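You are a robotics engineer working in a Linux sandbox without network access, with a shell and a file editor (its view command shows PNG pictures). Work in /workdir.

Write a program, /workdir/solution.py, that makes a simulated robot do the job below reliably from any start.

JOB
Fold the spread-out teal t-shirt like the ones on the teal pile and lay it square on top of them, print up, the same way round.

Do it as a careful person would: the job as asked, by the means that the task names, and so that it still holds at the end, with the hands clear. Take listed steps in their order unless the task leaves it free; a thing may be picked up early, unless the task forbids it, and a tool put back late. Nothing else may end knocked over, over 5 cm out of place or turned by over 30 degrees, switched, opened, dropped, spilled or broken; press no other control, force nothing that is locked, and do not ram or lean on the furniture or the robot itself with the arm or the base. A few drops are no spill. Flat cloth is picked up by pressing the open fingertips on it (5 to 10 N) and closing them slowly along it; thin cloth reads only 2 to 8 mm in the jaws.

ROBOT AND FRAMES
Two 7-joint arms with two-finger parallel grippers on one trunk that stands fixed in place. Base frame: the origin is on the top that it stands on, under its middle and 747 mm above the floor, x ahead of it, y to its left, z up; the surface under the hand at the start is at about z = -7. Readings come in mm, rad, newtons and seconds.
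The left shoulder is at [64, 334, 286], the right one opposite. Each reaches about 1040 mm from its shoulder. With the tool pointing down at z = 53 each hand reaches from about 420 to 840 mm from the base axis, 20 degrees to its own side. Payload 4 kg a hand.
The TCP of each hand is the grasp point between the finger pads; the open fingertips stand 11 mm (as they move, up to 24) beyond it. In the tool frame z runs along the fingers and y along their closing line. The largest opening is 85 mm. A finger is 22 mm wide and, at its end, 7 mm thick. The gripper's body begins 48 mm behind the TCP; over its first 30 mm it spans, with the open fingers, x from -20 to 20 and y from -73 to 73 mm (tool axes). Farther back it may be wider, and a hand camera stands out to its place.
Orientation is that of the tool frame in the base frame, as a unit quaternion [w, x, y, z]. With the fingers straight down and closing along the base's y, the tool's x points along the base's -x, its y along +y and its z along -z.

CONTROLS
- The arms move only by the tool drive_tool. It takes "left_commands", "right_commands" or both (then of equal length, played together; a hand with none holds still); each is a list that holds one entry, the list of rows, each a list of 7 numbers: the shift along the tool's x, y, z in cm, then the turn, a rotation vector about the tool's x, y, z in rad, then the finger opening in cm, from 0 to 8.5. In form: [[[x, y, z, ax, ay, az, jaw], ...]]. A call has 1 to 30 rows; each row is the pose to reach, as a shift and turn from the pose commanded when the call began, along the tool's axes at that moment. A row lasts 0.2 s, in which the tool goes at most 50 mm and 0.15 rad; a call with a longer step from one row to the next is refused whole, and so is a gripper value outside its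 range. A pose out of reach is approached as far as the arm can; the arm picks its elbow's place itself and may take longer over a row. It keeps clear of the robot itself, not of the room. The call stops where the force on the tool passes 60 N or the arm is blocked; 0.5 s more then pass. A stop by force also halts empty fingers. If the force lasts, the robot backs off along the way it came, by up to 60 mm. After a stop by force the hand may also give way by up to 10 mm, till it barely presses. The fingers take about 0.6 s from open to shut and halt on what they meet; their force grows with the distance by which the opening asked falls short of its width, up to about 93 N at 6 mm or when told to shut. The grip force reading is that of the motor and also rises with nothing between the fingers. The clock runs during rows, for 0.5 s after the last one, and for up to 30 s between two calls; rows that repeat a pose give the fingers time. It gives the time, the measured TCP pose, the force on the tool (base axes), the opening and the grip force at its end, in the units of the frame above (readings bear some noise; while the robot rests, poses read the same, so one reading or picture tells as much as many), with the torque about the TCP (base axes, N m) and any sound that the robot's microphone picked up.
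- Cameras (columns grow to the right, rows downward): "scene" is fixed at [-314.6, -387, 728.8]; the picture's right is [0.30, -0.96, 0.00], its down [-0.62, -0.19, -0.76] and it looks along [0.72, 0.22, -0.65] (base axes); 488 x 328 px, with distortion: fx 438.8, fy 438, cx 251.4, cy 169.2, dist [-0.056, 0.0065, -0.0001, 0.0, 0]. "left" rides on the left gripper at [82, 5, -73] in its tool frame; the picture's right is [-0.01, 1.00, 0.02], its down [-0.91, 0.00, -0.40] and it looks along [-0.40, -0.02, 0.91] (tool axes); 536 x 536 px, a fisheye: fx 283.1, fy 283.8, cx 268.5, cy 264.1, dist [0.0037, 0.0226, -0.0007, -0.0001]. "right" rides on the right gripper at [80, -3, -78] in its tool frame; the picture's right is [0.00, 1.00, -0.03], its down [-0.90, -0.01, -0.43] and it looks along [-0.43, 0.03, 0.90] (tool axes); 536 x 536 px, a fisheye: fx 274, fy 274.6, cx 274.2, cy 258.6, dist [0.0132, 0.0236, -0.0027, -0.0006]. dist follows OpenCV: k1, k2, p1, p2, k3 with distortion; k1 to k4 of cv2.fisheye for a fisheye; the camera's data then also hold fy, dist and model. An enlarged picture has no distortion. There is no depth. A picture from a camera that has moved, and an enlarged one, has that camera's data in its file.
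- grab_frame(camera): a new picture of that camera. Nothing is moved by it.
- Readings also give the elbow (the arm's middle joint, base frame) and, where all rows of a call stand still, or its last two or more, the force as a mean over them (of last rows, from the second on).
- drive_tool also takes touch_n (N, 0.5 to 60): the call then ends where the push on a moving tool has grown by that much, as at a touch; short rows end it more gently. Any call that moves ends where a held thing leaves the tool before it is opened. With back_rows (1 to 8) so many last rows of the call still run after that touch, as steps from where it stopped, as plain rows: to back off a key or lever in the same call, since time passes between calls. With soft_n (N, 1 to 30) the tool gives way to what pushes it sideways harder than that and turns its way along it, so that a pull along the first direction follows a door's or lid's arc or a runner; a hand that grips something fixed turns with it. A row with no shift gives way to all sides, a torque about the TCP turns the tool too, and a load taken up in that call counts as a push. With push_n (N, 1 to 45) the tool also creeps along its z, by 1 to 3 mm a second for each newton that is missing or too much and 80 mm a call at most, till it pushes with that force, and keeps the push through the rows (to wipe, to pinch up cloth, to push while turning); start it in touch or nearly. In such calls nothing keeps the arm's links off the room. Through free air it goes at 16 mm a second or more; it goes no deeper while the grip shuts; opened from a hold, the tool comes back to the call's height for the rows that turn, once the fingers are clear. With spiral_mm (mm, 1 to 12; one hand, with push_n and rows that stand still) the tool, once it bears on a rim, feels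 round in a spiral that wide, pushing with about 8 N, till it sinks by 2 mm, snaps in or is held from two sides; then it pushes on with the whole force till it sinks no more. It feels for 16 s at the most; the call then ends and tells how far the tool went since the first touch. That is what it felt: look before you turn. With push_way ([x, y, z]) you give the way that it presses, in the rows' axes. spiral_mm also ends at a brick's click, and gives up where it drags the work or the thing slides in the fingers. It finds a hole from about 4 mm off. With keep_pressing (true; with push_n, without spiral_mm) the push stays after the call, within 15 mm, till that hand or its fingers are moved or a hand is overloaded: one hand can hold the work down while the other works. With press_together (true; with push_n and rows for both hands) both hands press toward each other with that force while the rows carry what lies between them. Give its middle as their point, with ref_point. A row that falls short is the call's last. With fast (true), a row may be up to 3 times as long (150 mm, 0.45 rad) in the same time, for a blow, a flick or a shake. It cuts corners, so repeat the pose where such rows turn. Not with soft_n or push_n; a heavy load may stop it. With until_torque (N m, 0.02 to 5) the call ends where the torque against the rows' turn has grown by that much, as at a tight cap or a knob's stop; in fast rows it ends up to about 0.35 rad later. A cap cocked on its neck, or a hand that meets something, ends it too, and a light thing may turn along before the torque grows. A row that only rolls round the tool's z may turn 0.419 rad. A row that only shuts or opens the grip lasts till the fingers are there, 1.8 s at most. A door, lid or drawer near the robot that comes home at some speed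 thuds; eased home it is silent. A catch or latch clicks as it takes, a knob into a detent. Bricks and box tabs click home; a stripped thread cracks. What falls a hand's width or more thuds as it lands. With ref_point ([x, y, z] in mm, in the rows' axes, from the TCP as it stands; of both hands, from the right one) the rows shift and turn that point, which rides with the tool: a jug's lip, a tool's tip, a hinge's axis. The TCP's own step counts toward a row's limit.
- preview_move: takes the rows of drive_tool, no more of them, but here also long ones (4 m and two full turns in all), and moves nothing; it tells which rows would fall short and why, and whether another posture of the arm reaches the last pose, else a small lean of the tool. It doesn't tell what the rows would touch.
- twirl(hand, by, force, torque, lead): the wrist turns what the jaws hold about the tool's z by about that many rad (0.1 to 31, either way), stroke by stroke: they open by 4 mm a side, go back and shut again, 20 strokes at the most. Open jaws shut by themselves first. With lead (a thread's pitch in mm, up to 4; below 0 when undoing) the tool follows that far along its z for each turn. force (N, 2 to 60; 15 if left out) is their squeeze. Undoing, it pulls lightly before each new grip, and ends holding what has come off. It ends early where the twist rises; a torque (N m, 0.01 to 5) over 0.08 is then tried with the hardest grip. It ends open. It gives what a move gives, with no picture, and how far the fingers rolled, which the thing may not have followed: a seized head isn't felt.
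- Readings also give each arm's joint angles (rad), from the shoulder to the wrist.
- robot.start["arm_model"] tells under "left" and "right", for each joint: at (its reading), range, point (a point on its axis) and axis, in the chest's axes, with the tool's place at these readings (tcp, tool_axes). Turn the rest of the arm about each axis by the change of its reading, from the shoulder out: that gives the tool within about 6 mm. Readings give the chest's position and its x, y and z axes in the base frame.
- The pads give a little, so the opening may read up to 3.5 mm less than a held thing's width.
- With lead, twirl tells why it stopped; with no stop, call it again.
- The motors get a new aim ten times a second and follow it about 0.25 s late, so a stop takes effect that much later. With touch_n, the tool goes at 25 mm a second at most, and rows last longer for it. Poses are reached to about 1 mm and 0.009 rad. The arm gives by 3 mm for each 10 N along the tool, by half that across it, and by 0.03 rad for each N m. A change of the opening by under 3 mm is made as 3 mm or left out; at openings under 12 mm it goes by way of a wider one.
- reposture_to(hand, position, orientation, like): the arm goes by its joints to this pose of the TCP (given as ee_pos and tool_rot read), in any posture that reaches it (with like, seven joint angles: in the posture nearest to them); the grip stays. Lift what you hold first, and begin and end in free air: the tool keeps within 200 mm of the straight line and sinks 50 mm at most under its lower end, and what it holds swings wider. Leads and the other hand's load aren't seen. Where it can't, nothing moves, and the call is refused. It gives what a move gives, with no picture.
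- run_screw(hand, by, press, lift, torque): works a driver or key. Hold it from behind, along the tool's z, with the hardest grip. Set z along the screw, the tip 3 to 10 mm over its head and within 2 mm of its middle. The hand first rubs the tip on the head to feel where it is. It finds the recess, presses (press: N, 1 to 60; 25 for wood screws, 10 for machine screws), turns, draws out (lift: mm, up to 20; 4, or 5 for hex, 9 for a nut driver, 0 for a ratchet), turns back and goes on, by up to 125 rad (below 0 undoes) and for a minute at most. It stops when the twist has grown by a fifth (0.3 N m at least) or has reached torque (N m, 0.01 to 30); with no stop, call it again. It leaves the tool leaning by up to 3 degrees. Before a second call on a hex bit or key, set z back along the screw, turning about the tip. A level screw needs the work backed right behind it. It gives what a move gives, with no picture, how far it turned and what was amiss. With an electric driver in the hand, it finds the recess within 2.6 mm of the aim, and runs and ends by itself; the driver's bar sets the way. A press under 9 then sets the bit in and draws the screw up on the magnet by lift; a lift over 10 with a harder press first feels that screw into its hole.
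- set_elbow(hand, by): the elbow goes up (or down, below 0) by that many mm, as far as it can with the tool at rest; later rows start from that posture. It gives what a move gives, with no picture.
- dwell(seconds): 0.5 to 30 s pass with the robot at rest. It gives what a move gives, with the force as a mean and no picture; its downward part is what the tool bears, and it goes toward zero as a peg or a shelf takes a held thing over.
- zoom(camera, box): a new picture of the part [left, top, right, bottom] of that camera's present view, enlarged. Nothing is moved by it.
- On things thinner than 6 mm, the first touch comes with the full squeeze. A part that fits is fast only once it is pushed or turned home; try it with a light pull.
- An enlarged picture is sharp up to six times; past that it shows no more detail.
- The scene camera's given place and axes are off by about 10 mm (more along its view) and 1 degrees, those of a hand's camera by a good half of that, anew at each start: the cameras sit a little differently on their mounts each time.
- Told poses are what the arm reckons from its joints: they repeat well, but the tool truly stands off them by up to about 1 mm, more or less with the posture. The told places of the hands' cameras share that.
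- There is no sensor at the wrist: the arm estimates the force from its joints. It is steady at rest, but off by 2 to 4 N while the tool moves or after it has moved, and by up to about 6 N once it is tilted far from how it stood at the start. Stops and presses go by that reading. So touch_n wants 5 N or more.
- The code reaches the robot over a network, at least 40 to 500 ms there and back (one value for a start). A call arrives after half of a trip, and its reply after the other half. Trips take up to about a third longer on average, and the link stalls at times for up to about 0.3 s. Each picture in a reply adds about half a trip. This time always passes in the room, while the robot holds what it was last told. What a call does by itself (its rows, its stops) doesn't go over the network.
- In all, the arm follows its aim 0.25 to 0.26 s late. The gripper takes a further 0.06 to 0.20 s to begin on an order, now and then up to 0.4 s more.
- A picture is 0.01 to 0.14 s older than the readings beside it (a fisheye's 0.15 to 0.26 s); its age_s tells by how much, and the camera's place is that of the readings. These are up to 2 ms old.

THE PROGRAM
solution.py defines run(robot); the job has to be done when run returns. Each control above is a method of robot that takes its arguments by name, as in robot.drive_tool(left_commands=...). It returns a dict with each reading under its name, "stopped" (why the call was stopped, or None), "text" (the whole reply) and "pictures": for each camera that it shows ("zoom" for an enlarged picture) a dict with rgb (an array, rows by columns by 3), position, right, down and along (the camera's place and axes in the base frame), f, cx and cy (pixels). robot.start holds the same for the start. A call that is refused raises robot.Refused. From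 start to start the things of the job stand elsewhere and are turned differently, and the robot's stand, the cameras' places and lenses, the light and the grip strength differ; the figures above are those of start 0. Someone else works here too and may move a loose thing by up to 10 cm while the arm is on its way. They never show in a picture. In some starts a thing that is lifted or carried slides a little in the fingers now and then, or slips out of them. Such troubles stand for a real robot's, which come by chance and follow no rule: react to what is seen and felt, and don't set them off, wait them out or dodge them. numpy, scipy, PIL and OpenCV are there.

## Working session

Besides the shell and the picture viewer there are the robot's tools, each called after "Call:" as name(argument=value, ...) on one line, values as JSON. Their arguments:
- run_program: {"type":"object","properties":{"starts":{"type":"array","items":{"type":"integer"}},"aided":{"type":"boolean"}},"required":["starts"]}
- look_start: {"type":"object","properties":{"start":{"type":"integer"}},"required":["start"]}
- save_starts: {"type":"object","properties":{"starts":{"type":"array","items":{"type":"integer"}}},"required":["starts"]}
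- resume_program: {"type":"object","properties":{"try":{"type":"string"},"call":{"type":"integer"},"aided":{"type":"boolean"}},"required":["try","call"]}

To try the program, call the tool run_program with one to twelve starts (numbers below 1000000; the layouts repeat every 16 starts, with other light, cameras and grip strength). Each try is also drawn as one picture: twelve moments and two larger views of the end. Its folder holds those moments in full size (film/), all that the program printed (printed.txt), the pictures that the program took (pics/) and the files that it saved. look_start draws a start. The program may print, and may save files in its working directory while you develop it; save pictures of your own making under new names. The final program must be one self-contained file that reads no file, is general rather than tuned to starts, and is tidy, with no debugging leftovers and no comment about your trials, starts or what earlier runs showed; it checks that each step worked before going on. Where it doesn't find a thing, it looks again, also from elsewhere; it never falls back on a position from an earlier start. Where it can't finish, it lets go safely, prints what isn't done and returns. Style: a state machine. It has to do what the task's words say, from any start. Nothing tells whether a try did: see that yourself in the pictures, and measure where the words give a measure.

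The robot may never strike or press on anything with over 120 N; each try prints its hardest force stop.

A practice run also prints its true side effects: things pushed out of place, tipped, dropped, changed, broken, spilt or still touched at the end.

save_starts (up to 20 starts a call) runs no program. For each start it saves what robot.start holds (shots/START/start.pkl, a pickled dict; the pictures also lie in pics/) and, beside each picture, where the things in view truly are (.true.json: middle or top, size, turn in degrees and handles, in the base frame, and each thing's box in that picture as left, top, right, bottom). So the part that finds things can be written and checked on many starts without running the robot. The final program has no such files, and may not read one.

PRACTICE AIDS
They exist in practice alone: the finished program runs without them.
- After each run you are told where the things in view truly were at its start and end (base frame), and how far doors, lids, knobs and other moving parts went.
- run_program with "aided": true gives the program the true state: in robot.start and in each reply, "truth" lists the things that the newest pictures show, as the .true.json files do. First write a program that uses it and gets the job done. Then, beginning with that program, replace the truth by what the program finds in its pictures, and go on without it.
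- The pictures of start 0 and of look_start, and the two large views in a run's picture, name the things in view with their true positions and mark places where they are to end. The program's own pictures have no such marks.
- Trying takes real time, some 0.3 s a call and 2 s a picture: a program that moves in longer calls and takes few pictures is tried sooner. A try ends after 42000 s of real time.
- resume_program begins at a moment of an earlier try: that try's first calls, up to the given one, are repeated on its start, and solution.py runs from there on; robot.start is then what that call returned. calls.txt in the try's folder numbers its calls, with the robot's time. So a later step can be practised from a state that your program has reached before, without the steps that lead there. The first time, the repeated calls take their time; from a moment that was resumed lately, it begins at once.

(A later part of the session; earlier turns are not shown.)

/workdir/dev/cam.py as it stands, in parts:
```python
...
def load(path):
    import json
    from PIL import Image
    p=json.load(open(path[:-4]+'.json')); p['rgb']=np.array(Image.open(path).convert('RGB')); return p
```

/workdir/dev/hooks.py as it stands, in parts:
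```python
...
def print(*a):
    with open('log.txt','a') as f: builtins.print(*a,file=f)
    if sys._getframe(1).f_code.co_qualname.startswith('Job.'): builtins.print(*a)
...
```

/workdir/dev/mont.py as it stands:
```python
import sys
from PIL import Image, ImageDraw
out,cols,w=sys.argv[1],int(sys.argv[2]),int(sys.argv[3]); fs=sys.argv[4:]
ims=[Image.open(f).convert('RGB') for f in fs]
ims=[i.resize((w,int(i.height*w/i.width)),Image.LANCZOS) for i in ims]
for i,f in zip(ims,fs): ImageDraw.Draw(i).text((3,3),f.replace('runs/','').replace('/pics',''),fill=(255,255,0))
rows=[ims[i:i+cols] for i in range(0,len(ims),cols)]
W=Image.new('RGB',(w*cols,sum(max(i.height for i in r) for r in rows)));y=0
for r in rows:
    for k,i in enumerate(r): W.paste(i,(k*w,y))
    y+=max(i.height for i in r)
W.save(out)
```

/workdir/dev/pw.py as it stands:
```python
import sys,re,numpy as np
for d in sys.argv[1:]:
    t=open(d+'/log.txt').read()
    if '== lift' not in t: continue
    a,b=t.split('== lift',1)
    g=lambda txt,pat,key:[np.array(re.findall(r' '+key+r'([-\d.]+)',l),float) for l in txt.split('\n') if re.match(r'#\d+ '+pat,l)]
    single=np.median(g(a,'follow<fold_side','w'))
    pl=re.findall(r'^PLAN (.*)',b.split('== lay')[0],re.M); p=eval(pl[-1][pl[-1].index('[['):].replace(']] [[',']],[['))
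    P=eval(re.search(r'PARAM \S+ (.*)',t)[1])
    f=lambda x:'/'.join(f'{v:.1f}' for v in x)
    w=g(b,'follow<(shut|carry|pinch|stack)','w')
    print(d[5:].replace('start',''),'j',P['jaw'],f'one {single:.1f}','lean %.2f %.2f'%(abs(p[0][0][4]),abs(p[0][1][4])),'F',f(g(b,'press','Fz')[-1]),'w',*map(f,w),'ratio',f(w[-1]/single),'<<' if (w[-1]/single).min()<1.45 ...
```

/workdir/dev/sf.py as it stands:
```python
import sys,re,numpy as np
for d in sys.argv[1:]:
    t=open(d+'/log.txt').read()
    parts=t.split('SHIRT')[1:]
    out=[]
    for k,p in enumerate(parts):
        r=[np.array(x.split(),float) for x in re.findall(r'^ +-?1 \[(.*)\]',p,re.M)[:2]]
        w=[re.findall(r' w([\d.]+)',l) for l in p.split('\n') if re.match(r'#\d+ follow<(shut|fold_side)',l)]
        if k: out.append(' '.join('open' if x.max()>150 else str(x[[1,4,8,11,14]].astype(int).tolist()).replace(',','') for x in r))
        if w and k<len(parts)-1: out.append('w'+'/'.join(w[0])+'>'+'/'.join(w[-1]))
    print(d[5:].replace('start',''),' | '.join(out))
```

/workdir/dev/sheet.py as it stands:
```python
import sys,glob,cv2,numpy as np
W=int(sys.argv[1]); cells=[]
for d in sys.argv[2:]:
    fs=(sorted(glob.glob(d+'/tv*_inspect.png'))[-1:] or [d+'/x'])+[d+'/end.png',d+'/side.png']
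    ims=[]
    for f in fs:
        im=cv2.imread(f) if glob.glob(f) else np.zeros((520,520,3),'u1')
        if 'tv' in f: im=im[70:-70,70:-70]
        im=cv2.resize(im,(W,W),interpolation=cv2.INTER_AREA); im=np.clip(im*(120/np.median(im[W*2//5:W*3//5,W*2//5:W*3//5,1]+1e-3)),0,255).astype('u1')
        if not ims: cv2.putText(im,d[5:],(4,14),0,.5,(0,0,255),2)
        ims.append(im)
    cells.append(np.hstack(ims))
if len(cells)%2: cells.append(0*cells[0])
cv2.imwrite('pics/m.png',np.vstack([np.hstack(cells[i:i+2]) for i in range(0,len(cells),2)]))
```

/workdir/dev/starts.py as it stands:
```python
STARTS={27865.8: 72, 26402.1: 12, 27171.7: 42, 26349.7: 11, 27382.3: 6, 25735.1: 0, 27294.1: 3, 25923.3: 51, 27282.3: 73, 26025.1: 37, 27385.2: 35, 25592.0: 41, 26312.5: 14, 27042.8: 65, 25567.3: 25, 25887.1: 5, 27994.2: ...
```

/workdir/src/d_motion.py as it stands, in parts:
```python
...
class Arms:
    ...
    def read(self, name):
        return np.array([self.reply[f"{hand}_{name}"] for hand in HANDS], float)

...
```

```bash
cd /workdir && python3 dev/sf.py runs/029_*; python3 dev/st.py runs/029_* | grep flame; python3 dev/sheet.py 250 runs/029_*; python3 dev/pw.py runs/029_* | cut -d' ' -f1,4-
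```

```text
029_76 w2.3/2.3>2.1/2.3 | open [65 63 65 65 68] | w2.9/2.1>2.9/2.1 | [63 65 66 67 70] [63 63 63 63 69]
029_77 w2.9/3.9>2.9/3.9 | [65 67 66 66 68] open | w2.9/2.9>2.9/2.9 | [72 74 75 76 77] [68 68 71 73 69]
029_78 w2.5/1.6>2.5/1.6 | [46 59 63 65 66] open | w4.7/2.5>4.3/2.5 | [85 89 87 78 72] [58 62 71 76 76] | w4.0/2.8>4.0/2.8 | [97 96 90 78 73] [54 58 67 77 76] | w3.1/2.5>3.1/2.5 | [80 80 71 70 67] [53 65 83 90 96] | w3.7/2.8>3.7/2.8 | [95 95 85 76 67] [58 62 78 80 79]
029_79 w2.7/2.7>2.7/2.7 | [65 69 66 66 67] open | w2.7/2.7>2.7/2.7 | [70 71 71 71 73] [68 70 72 76 78]
029_80 w2.4/2.4>2.4/2.4 | [66 67 64 65 68] open | w2.4/2.4>2.4/2.4 | [62 63 63 61 63] [66 64 66 68 67]
029_81 w1.9/2.4>1.9/2.4 | open [66 64 67 68 66] | w2.7/3.5>2.7/3.5 | [67 69 68 68 70] [65 66 68 70 72]
029_82 w4.7/3.1>4.3/3.1 | [66 68 67 67 69] open | w3.7/3.1>3.1/3.1 | [71 73 74 76 76] [69 70 72 72 69]
029_83 w2.9/2.9>2.9/2.9 | [63 66 64 64 68] open | w2.9/2.4>2.9/2.4 | [74 74 73 72 74] [63 65 67 69 69]
029_84 w2.7/2.7>2.7/2.7 | [68 68 66 66 69] open | w2.7/3.6>2.7/3.6 | [75 76 76 75 76] [61 64 67 67 67]
029_85 w2.7/2.7>2.7/2.7 | open [65 63 65 64 67] | w3.0/2.3>3.0/2.3 | [63 66 66 67 70] [63 62 62 63 64]
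029_87 w2.3/2.3>2.3/2.3 | [66 68 65 64 67] open | w2.3/2.3>2.3/2.3 | [69 72 72 72 74] [71 71 72 70 69]
029_90 w1.9/2.2>1.9/1.9 | open [66 70 70 71 73] | w2.2/3.0>2.2/3.0 | [68 67 67 67 71] [65 63 67 69 72]
      [-90 -77] [89 77] flame [-22 1] -1 dz 30 hem [55 5 12][70 -5 7] slv [22 56][15 -47] neck [76 -2 5] mid [-8 -1 14] top 35
      [-97 -83] [96 87] flame [-21 -3] 2 dz 27 hem [61 25 7][59 -38 14] slv [25 31][20 -20] neck [77 -1 4] mid [-13 -2 12] top 31
      [-88 -84] [97 89] flame [-18 7] 5 dz 26 hem [62 42 2][58 -39 8] slv [38 18][16 -23] neck [84 16 3] mid [-5 -6 15] top 42
      [-101 -84] [93 85] flame [-20 1] 4 dz 31 hem [55 23 8][46 -20 10] slv [25 35][19 -39] neck [79 7 2] mid [-16 -2 15] top 37
      [-90 -73] [96 76] flame [-10 -2] 2 dz 31 hem [51 -2 5][62 -20 5] slv [20 38][29 -57] neck [84 2 2] mid [-5 -3 14] top 35
      [-91 -78] [95 83] flame [-14 2] -1 dz 24 hem [54 25 13][72 -20 10] slv [27 27][26 -30] neck [85 1 2] mid [-4 1 13] top 33
      [-97 -80] [96 91] flame [-20 -4] 1 dz 24 hem [60 55 5][69 -34 6] slv [21 43][20 -16] neck [78 4 1] mid [-12 -1 12] top 34
      [-98 -77] [94 80] flame [-18 -4] 0 dz 26 hem [55 16 6][62 -28 5] slv [19 51][25 -18] neck [79 6 2] mid [-11 -2 13] top 33
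      [-95 -79] [91 83] flame [-23 -4] 2 dz 24 hem [70 43 7][65 -22 13] slv [21 50][23 -27] neck [74 0 5] mid [-11 0 13] top 29
      [-89 -78] [93 73] flame [-18 -4] -4 dz 30 hem [57 -2 12][66 -12 19] slv [25 21][21 -44] neck [81 -10 7] mid [-6 -3 13] top 33
      [-95 -79] [97 86] flame [-14 3] 3 dz 30 hem [61 10 7][51 -32 7] slv [22 38][21 -9] neck [82 11 2] mid [-12 0 14] top 34
      [-88 -82] [95 89] flame [-19 -4] 1 dz 24 hem [75 42 6][81 -21 5] slv [36 19][50 -28] neck [77 -5 5] mid [-2 0 12] top 31
029_76 one 2.2 lean 0.31 0.18 F 4.8/5.8 w 6.8/6.5 6.8/6.0 6.8/6.0 ratio 3.1/2.7 
029_77 one 2.9 lean 0.19 0.16 F 6.1/6.4 w 6.8/7.3 6.5/6.8 6.5/6.8 ratio 2.2/2.3 
029_78 one 2.5 lean 0.18 0.09 F 7.9/9.1 w 4.0/2.8 3.1/2.5 3.7/2.8 4.3/6.5 4.3/5.9 4.3/5.9 ratio 1.7/2.4 
029_79 one 2.7 lean 0.20 0.17 F 7.7/8.5 w 6.7/6.3 6.3/6.1 6.3/6.1 ratio 2.3/2.3 
029_80 one 2.4 lean 0.31 0.18 F 6.5/4.9 w 4.1/8.5 4.1/8.2 4.1/8.2 ratio 1.7/3.4 
029_81 one 2.5 lean 0.27 0.17 F 5.8/6.2 w 6.8/7.6 6.5/7.3 6.5/7.3 ratio 2.5/2.9 
029_82 one 3.1 lean 0.29 0.08 F 6.7/6.1 w 6.8/7.8 5.9/6.8 5.9/6.8 ratio 1.9/2.2 
029_83 one 2.9 lean 0.22 0.19 F 6.5/6.6 w 7.3/6.8 6.8/6.8 6.8/6.8 ratio 2.3/2.3 
029_84 one 2.7 lean 0.29 0.10 F 5.9/5.6 w 6.1/8.4 5.2/7.6 4.8/7.6 ratio 1.8/2.8 
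029_85 one 2.7 lean 0.25 0.03 F 6.8/7.5 w 6.5/6.1 6.1/6.1 6.1/6.1 ratio 2.3/2.3 
029_87 one 2.3 lean 0.26 0.12 F 6.4/5.6 w 6.6/5.9 6.2/5.1 6.2/5.1 ratio 2.7/2.2 
029_90 one 2.0 lean 0.51 0.15 F 5.5/5.5 w 5.5/6.3 5.5/5.9 5.5/5.9 ratio 2.7/2.9 
```

View /workdir/pics/m.png

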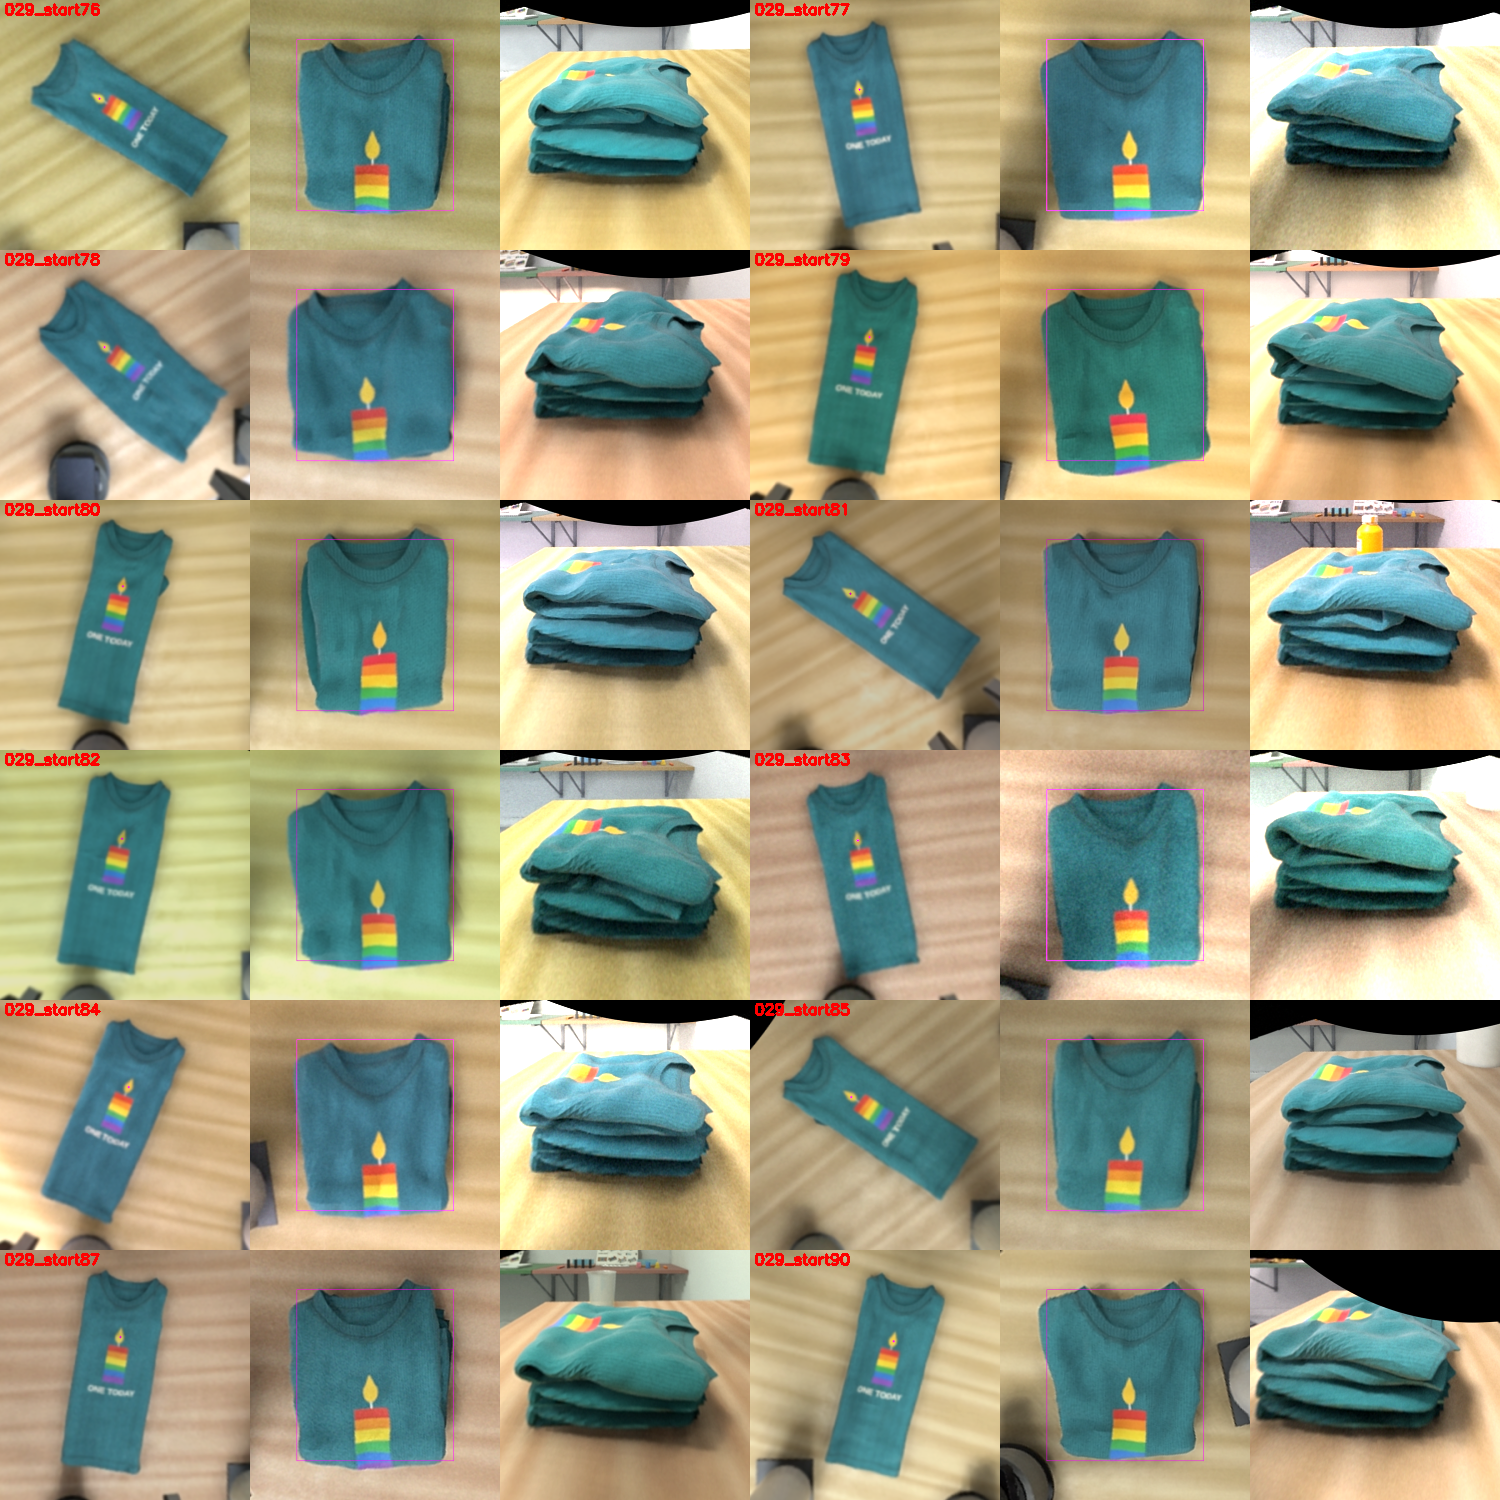

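```bash
cd /workdir && cat > dev/sl.py <<'E'
import sys,re,numpy as np
rows=[]
for d in sys.argv[1:]:
    t=open(d+'/log.txt').read(); ms=list(re.finditer(r'SHIRT \[(.*?)\] (\S+)',t))
    if len(ms)<3 or 'moved' in t: continue
    R=[[np.array(x.split(),float) for x in re.findall(r'^ +-?1 \[(.*)\]',t[m.start():],re.M)[:2]] for m in ms[:3]]
    k=0 if R[1][0].max()<150 else 1; s=1-2*k; a=np.radians(float(ms[1][2])); v=-s*np.array([-np.sin(a),np.cos(a),0])
    tr=[re.findall(r'TRUTH (\[\[.*\]\]) (\[.*?\]) (\S+) (\[.*\]) (\S+)',t[:m.start()])[-1] for m in ms[:3]]
    T=[np.array(eval(x[0])+[eval(x[1])])@v for x in tr]
    dd=T[2]-T[1]
    w=np.median([float(x) for l in t.split('\n') if 'follow<fold_side' in l for x in re.findall(r' w([\d.]+)',l)])
    rows.append((R[2][0][8:15].mean()+R[2][1][8:15].mean(),f"{d[5:].replace('start','')} f1 {R[1][k][8:15].mean():.0f}->{R[2][k][8:15].mean():.0f} f2 {R[2][1-k][8:15].mean():.0f} | f1 hem {dd[k]:4.0f} sleeve {dd[3-k]:4.0f} neck {dd[4]:4.0f} | sleeve1-neck {T[1][3-k]-T[1][4]:.0f} sleeve2-neck {T[2][2+k]-T[2][4]:.0f} top {float(tr[1][2])-eval(tr[0][1])[2]:.0f} {float(tr[2][2])-eval(tr[0][1])[2]:.0f} w {w:.1f}"))
for r in sorted(rows): print(f'{r[0]:.0f}',r[1])
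E
python3 dev/sl.py runs/025_* runs/029_*; python3 -c "
import json,glob
for n in (0,1,5,17):
    for t in json.load(open(glob.glob(f'shots/{n}/pics/*scene.true.json')[0])):
        if 'folded' in t['name']: print(n,t); break"
```

```text
128 025_67 f1 62->59 f2 69 | f1 hem   12 sleeve   35 neck   18 | sleeve1-neck 54 sleeve2-neck -37 top 18 23 w 2.8
128 025_39 f1 65->62 f2 66 | f1 hem   11 sleeve  -51 neck   20 | sleeve1-neck 58 sleeve2-neck -23 top 18 25 w 2.3
131 029_85 f1 65->63 f2 69 | f1 hem   22 sleeve   28 neck   22 | sleeve1-neck 61 sleeve2-neck -35 top 16 21 w 2.7
132 029_80 f1 66->61 f2 70 | f1 hem   23 sleeve   30 neck   20 | sleeve1-neck 62 sleeve2-neck -37 top 19 21 w 2.4
132 029_76 f1 66->64 f2 68 | f1 hem   18 sleeve   30 neck   24 | sleeve1-neck 56 sleeve2-neck -38 top 17 21 w 2.2
134 025_24 f1 66->67 f2 67 | f1 hem   12 sleeve   21 neck   16 | sleeve1-neck 56 sleeve2-neck -27 top 20 24 w 2.4
135 025_59 f1 65->70 f2 66 | f1 hem    6 sleeve   10 neck   16 | sleeve1-neck 51 sleeve2-neck -47 top 17 23 w 3.2
137 025_58 f1 69->68 f2 69 | f1 hem   31 sleeve   27 neck   23 | sleeve1-neck 49 sleeve2-neck -44 top 18 22 w 3.0
137 025_74 f1 72->71 f2 67 | f1 hem   16 sleeve   23 neck   21 | sleeve1-neck 49 sleeve2-neck -24 top 18 23 w 2.5
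137 029_90 f1 71->69 f2 68 | f1 hem   23 sleeve   26 neck   22 | sleeve1-neck 51 sleeve2-neck -43 top 20 19 w 2.0
138 025_75 f1 65->73 f2 65 | f1 hem    9 sleeve  -35 neck   16 | sleeve1-neck 58 sleeve2-neck -44 top 17 21 w 3.2
138 025_42 f1 70->70 f2 68 | f1 hem   12 sleeve   19 neck   20 | sleeve1-neck 53 sleeve2-neck -22 top 16 23 w 3.4
139 029_81 f1 67->70 f2 69 | f1 hem   12 sleeve   17 neck   18 | sleeve1-neck 54 sleeve2-neck -31 top 18 21 w 2.5
140 025_54 f1 68->71 f2 69 | f1 hem   11 sleeve  -36 neck   19 | sleeve1-neck 58 sleeve2-neck -7 top 19 27 w 2.5
142 029_83 f1 65->73 f2 69 | f1 hem    6 sleeve    9 neck   21 | sleeve1-neck 60 sleeve2-neck -52 top 18 20 w 2.9
143 029_84 f1 67->76 f2 67 | f1 hem   11 sleeve    4 neck   20 | sleeve1-neck 61 sleeve2-neck -56 top 18 19 w 2.7
143 029_87 f1 65->73 f2 71 | f1 hem    7 sleeve    2 neck   21 | sleeve1-neck 37 sleeve2-neck -33 top 20 24 w 2.3
144 025_71 f1 66->74 f2 70 | f1 hem   -3 sleeve    5 neck   16 | sleeve1-neck 55 sleeve2-neck -55 top 18 20 w 2.6
147 029_82 f1 68->75 f2 71 | f1 hem    4 sleeve    6 neck   20 | sleeve1-neck 58 sleeve2-neck -48 top 19 23 w 3.1
147 029_79 f1 66->71 f2 76 | f1 hem    6 sleeve   11 neck   19 | sleeve1-neck 58 sleeve2-neck -39 top 20 24 w 2.7
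147 029_77 f1 67->76 f2 71 | f1 hem    3 sleeve    4 neck   22 | sleeve1-neck 60 sleeve2-neck -42 top 19 21 w 2.9
149 025_36 f1 67->73 f2 76 | f1 hem   -1 sleeve    1 neck   14 | sleeve1-neck 31 sleeve2-neck -42 top 20 23 w 2.9
150 025_66 f1 70->74 f2 77 | f1 hem    5 sleeve    5 neck   13 | sleeve1-neck 52 sleeve2-neck -45 top 21 23 w 2.7
154 029_78 f1 65->79 f2 75 | f1 hem  -33 sleeve    6 neck   17 | sleeve1-neck 56 sleeve2-neck -38 top 24 28 w 2.6Traceback (most recent call last):
  File "<string>", line 5, in <module>
    if 'folded' in t['name']: print(n,t); break
                   ~^^^^^^^^
TypeError: string indices must be integers, not 'str'
```

```bash
cd /workdir && python3 dev/mont.py pics/m.png 6 260 $(ls runs/029_start78/tv*inspect.png | tail -n +2) $(ls runs/029_start78/tv*fold_side.png | head -1); sed -n '/== fold_side/,/== lift/p' runs/029_start78/log.txt | sed 's/ g[0-9.]* q[^ ]*//g' | grep -v TPILE | cut -c1-170 | head -42;  python3 -c "
import json,glob
for n in (0,1,5,17):
    j=json.load(open(glob.glob(f'shots/{n}/pics/*right.true.json')[0])); print(str(j)[str(j).find('folded')-10:][:330])"
```

```text
== fold_side after call 29
PLAN 1.7 1 [[250.36, 22.14, -7.7, -2.26, -0.02, 0.0], [73.85, -194.87, -7.7, 0.88, 0.42, 0.0]] [[-0.01, -0.2], [0.25, 0.17]]
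#30 follow<travel t58.5 r52 [250,23,105] Fz0.3 w26.0 | [77,-189,103] Fz-1.5 w26.4
PREVIEW every row is in reach
#32 follow<take_hold t59.9 r53 [250,23,37] Fz0.8 w26.0 | [85,-181,33] Fz1.2 w26.4
#33 press<take_hold t61.9 r57 [250,23,25] Fz1.6 w26.0 | [84,-184,26] Fz1.4 w26.4
#34 press<take_hold t63.9 r72 [250,22,17] Fz6.3 w26.0 | [81,-186,19] Fz5.8 w26.4
   TRUTH [[4.0, -169.0, -6.0], [211.0, -341.0, -4.0], [441.0, -181.0, -5.0], [120.0, 86.0, -5.0]] [327.0, 9.0, -7.0] 0.0 [224.0, -115.0, -6.0] 1.0
#36 follow<shut t66.1 r111 [251,22,18] Fz6.0 w2.5 | [81,-187,20] Fz6.0 w1.6
#37 follow<fold_side t68.4 r148 [354,-63,160] Fz0.6 w2.5 | [182,-275,160] Fz-0.4 w1.6
#38 follow<fold_side t71.4 r194 [210,56,28] Fz0.2 w2.5 | [38,-157,27] Fz1.0 w1.6
#39 follow<let_go t73.4 r210 [204,61,105] Fz1.6 w23.6 | [30,-155,105] Fz-0.6 w23.6
== inspect after call 39
#40 follow<travel t77.6 r213 [210,177,364] Fz-0.6 w23.6 | [222,-120,357] Fz-1.6 w23.6
   TRUTH [[73.0, -203.0, -7.0], [147.0, -281.0, -7.0], [391.0, -144.0, -1.0], [272.0, -49.0, -7.0]] [284.0, 47.0, -7.0] 17.0 [207.0, -94.0, -1.0] 0.75
SHIRT [  56.578 -201.917] 47.52158431645968 -0.5033404141925036 348.18199418849906
    1 [41. 46. 51. 54. 59. 60. 61. 62. 63. 64. 65. 65. 65. 66. 66. 69.]
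    -1 [130. 131. 131. 133. 132. 133. 134. 134. 135. 178. 190. 203. 214. 206. 171. 134.]
== fold_side after call 42
PLAN 1.6 1 [[118.73, -225.61, -7.86, 0.83, 0.25, 0.0], [310.8, -27.68, -7.86, 0.83, -0.05, -0.0]] [[0.28, -0.13], [-0.04, -0.34]]
#43 follow<travel t87.5 r223 [197,-95,185] Fz1.3 w26.4 | [290,-244,353] Fz-1.1 w26.7
#44 follow<travel t91.8 r226 [121,-220,104] Fz0.0 w26.4 | [310,-30,104] Fz-0.5 w26.7
PREVIEW every row is in reach
#46 follow<take_hold t93.1 r232 [124,-218,27] Fz1.6 w26.4 | [310,-29,28] Fz0.3 w26.7
#47 press<take_hold t95.1 r264 [124,-220,21] Fz6.8 w26.4 | [310,-29,18] Fz6.4 w26.7
   TRUTH [[74.0, -203.0, -7.0], [147.0, -281.0, -7.0], [391.0, -144.0, -1.0], [273.0, -50.0, -8.0]] [284.0, 47.0, -7.0] 16.0 [206.0, -95.0, -2.0] 0.74
#49 follow<shut t101.1 r380 [123,-221,22] Fz6.9 w4.7 | [311,-28,18] Fz8.1 w2.5
#50 follow<fold_side t103.3 r409 [23,-131,158] Fz-0.1 w4.3 | [214,60,158] Fz-1.0 w2.5
#51 follow<fold_side t105.9 r443 [132,-229,26] Fz1.5 w4.3 | [323,-40,25] Fz-0.4 w2.5
#52 follow<let_go t108.0 r460 [137,-233,103] Fz1.4 w24.5 | [328,-46,103] Fz-2.9 w24.5
== inspect after call 52
#53 follow<travel t113.8 r463 [210,177,362] Fz1.5 w24.5 | [195,-115,356] Fz-1.8 w24.5
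#54 raise_elbows<travel t116.4 r465 [210,177,362] Fz2.4 w24.5 | [196,-115,355] Fz-1.0 w24.5
   !! left hand out of reach, approached as far as the arm can: row 1
   TRUTH [[38.0, -193.0, -7.0], [81.0, -212.0, -7.0], [229.0, 18.0, -4.0], [255.0, -77.0, -7.0]] [295.0, 34.0, -7.0] 21.0 [190.0, -85.0, 1.0] 0.54
SHIRT [  72.047 -229.105] 50.25092369064523 5.161978774415269 353.28803745788935
    1 [83. 85. 87. 88. 89. 89. 89. 89. 87. 84. 81. 78. 75. 73. 72. 69.]
    -1 [57. 58. 60. 61. 62. 65. 67. 69. 71. 73. 75. 76. 77. 77. 76. 75.]
== lift after call 56
== fold_side after call 68
PLAN 1.6 0 [[215.73, 43.13, -7.86, -2.2, -0.0, -0.0], [59.39, -167.33, -7.86, 0.95, 0.33, 0.0]] [[0.0, -0.2], [0.26, 0.1]]
#69 follow<travel t152.4 r687 [216,44,105] Fz2.0 w26.4 | [61,-163,105] Fz-1.5 w26.0
{'name': 'folded teal t-shirt', 'centre': [221.0, -523.0, 23.0], 'size': [163.0, 178.0, 20.0], 'yaw': -83.0, 'tilt': 0, 'foot_top_z': [13.0, 33.0], 'box': [162, -51, 342, 91]}, {'name': 'folded teal t-shirt', 'centre': [219.0, -533.0, 3.0], 'size': [163.0, 178.0, 20.0], 'yaw': -85.0, 'tilt': 0, 'foot_top_z': [-9.0, 15.0], 'box':
{'name': 'folded teal t-shirt', 'centre': [384.0, -491.0, 22.0], 'size': [163.0, 178.0, 20.0], 'yaw': -58.0, 'tilt': 0, 'foot_top_z': [12.0, 32.0], 'box': [255, 45, 419, 214]}, {'name': 'pigment bottle', 'centre': [497.0, -756.0, 44.0], 'size': [68.0, 68.0, 104.0], 'yaw': -65.0, 'tilt': 0, 'foot_top_z': [-8.0, 96.0], 'box': [92,
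{'name': 'folded teal t-shirt', 'centre': [417.0, -434.0, 30.0], 'size': [163.0, 178.0, 20.0], 'yaw': -49.0, 'tilt': 0, 'foot_top_z': [20.0, 40.0], 'box': [202, 161, 339, 288]}, {'name': 'folded teal t-shirt', 'centre': [420.0, -443.0, 9.0], 'size': [163.0, 178.0, 20.0], 'yaw': -51.0, 'tilt': 0, 'foot_top_z': [-2.0, 21.0], 'box'
{'name': 'folded teal t-shirt', 'centre': [384.0, -491.0, 22.0], 'size': [163.0, 178.0, 20.0], 'yaw': -58.0, 'tilt': 0, 'foot_top_z': [12.0, 32.0], 'box': [188, 180, 314, 300]}, {'name': 'folded teal t-shirt', 'centre': [386.0, -501.0, 2.0], 'size': [163.0, 178.0, 20.0], 'yaw': -61.0, 'tilt': 0, 'foot_top_z': [-9.0, 14.0], 'box'
```

View /workdir/pics/m.png

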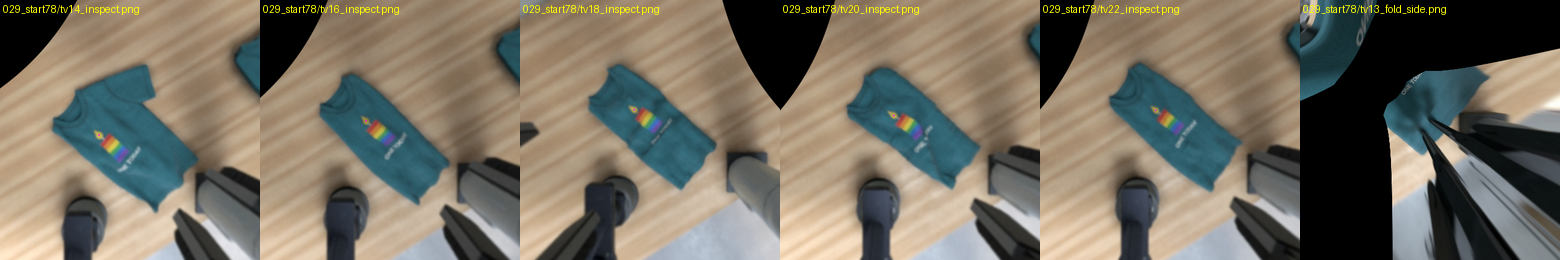

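```bash
cd /workdir && wc -l src/*.py && cat dev/mk.sh && cat dev/x.py && cat src/a_head.py
```

```text
  143 src/a_head.py
  270 src/b_vision.py
  266 src/c_plan.py
  129 src/d_motion.py
  348 src/e_job.py
 1156 total
cd /workdir; cat src/[a-e]_*.py dev/hooks.py dev/starts.py "$@" > solution.py; python3 -c "import solution"
EXP={}
"""Fold the spread-out teal t-shirt and lay it on the teal pile.

The shirt stays print up throughout. For each fold both hands pinch the fold
line, lift it until the cloth hangs, and lay it down so that the loose part
trails underneath: first the two sides, then the lower half, which is laid
straight onto the pile.

Lengths are in mm and angles in rad, in the base frame. A hand's pose is
[x, y, z, heading, pitch, tilt]: the place of its fingertips, the direction of
its camera side, and how far its body leans that way and to the left of it. On
a garment, s runs from the hem to the collar and t to the left of that.
"""
from contextlib import suppress
from dataclasses import dataclass
from enum import Enum, auto
from itertools import product

import cv2
import numpy as np
from scipy.optimize import least_squares
from scipy.spatial import ConvexHull
from scipy.spatial.transform import Rotation

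HANDS = ("left", "right")
UP = np.array([0.0, 0.0, 1.0])
TIP = 23.0              # nearly shut fingertips beyond the TCP
OPEN = 85.0
ROW_TIME = 0.2
MAX_ROWS = 30
PRESS_N = 7.0
EMPTY_JAWS = 0.8        # a smaller opening holds no cloth
RELEASE_JAWS = 24.0
SIDE_JAWS = 26.0        # the width of cloth that a pinch gathers for a side fold
STACK_JAWS = 54.0       # and for the last fold, where it has to reach the layer below
STACK_INSET = 15.0      # that pinch's distance from the strip's edge
TWO_LAYERS = 1.55       # a pinch of two layers is at least this many times as thick as one of one
PAT_HEIGHT = 16.0       # of the fingertips over the pile, patting the shirt on it
PAT_SPOTS = ((18, 0), (-22, 0), (-64, 46), (-64, -46), (-64, 0))
# How far a side's fold line lies within the pile's width, at hem and shoulder; the fold rolls out by about that.
FIRST_FOLD_INSETS = np.array([16.0, 13.0])
SECOND_FOLD_INSETS = np.array([19.0, 11.0])
FIRST_FOLD_DRAG = 45.0  # how far a fold is drawn outward to pull its flap straight
SECOND_FOLD_DRAG = 10.0
BULGE = 20.0            # how high a folded edge may stand
MAX_STICK_OUT = 15.0
MAX_MISMATCH = 25.0
MAX_FOLDS = 3           # tries at one side
MAX_REPEATS = 4         # setbacks of one kind
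MAX_SETBACKS = 9
LOOK_HEIGHT = 340.0
PILE_LOOK_HEIGHT = 250.0
FARTHEST = 520.0        # garments that both arms can work on lie no farther ahead
HOVER = 90.0            # height from which the hands come down to the cloth
TALL_THINGS = 290.0     # other things on the table end below this
LOW_MARGIN = 110.0      # below that, how far the arms may stray beyond the cloth
HIGH_MARGIN = 95.0      # and anywhere, beyond the cloth and their own bases
MAX_PLANS = 16          # to try for one fold
WORK_GAPS = (10.0, 18.0, 30.0, 45.0)    # clearances to try within the robot while it holds cloth
ROUTE_GAP = 40.0        # and while it doesn't

# Half the outline (s, t) of a t-shirt from hem to neck; it is scaled to the one in view.
HALF_SHIRT = np.array([(0, 136), (211, 137), (192, 175), (266, 221), (326, 115),
                       (353, 57), (363, 47), (351, 28), (349, 0)], float)
SHIRT = np.vstack([HALF_SHIRT, HALF_SHIRT[-2::-1] * [1, -1]])
SHIRT_LENGTH = SHIRT[:, 0].max()
FLAME_S = 243.0         # the flame of the printed candle


class Trouble(Exception):
    """A step can't go on as planned."""


# ---------------------------------------------------------------- geometry

def wrap(angle):
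    return (angle + np.pi) % (2 * np.pi) - np.pi


def unit(angle):
    return np.array([np.cos(angle), np.sin(angle)])


def bearing(vector):
    return np.arctan2(vector[..., 1], vector[..., 0])


def norm(vectors):
    return np.linalg.norm(vectors, axis=-1)


def excess(values):
    return np.maximum(values, 0.0)


@dataclass
class Frame:
    """A garment's own (s, t) coordinates on the table."""
    origin: np.ndarray
    heading: float

    @property
    def axes(self):
        return np.array([unit(self.heading), unit(self.heading + np.pi / 2)])

    def to_base(self, st):
        return self.origin + np.asarray(st, float) @ self.axes

    def to_local(self, xy):
        return (np.asarray(xy, float) - self.origin) @ self.axes.T


def hand_pose(place, z, heading, lean=(0, 0)):
    """A pose whose lean is given as a level vector in the base frame."""
    return np.r_[place, z, heading, Frame(np.zeros(2), heading).to_local(lean)]


def tool_frames(poses):
    """TCP positions and tool axes (as columns) of hand poses."""
    poses = np.atleast_2d(poses)
    axes = Rotation.from_euler("ZXY", poses[:, [3, 5, 4]] * [1, -1, 1]).as_matrix() * [1, -1, -1]
    return poses[:, :3] - TIP * axes[:, :, 2], axes


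def pose_of(tcp, quaternion):
    axes = Rotation.from_quat(np.roll(quaternion, -1)).as_matrix()
    heading, tilt, pitch = Rotation.from_matrix(axes * [1, -1, -1]).as_euler("ZXY")
    return np.r_[tcp + TIP * axes[:, 2], heading, pitch, -tilt]


def drawn_back(poses, distance):
    """The poses moved back along their own fingers."""
    poses = np.array(poses)
    poses[:, :3] -= distance * tool_frames(poses)[1][:, :, 2]
    return poses


def carried_along(poses, old, new):
    """The poses moved with a frame."""
    poses = np.array(poses)
    poses[..., :2] = new.to_base(old.to_local(poses[..., :2]))
    poses[..., 3] += wrap(new.heading - old.heading)
    return poses
```

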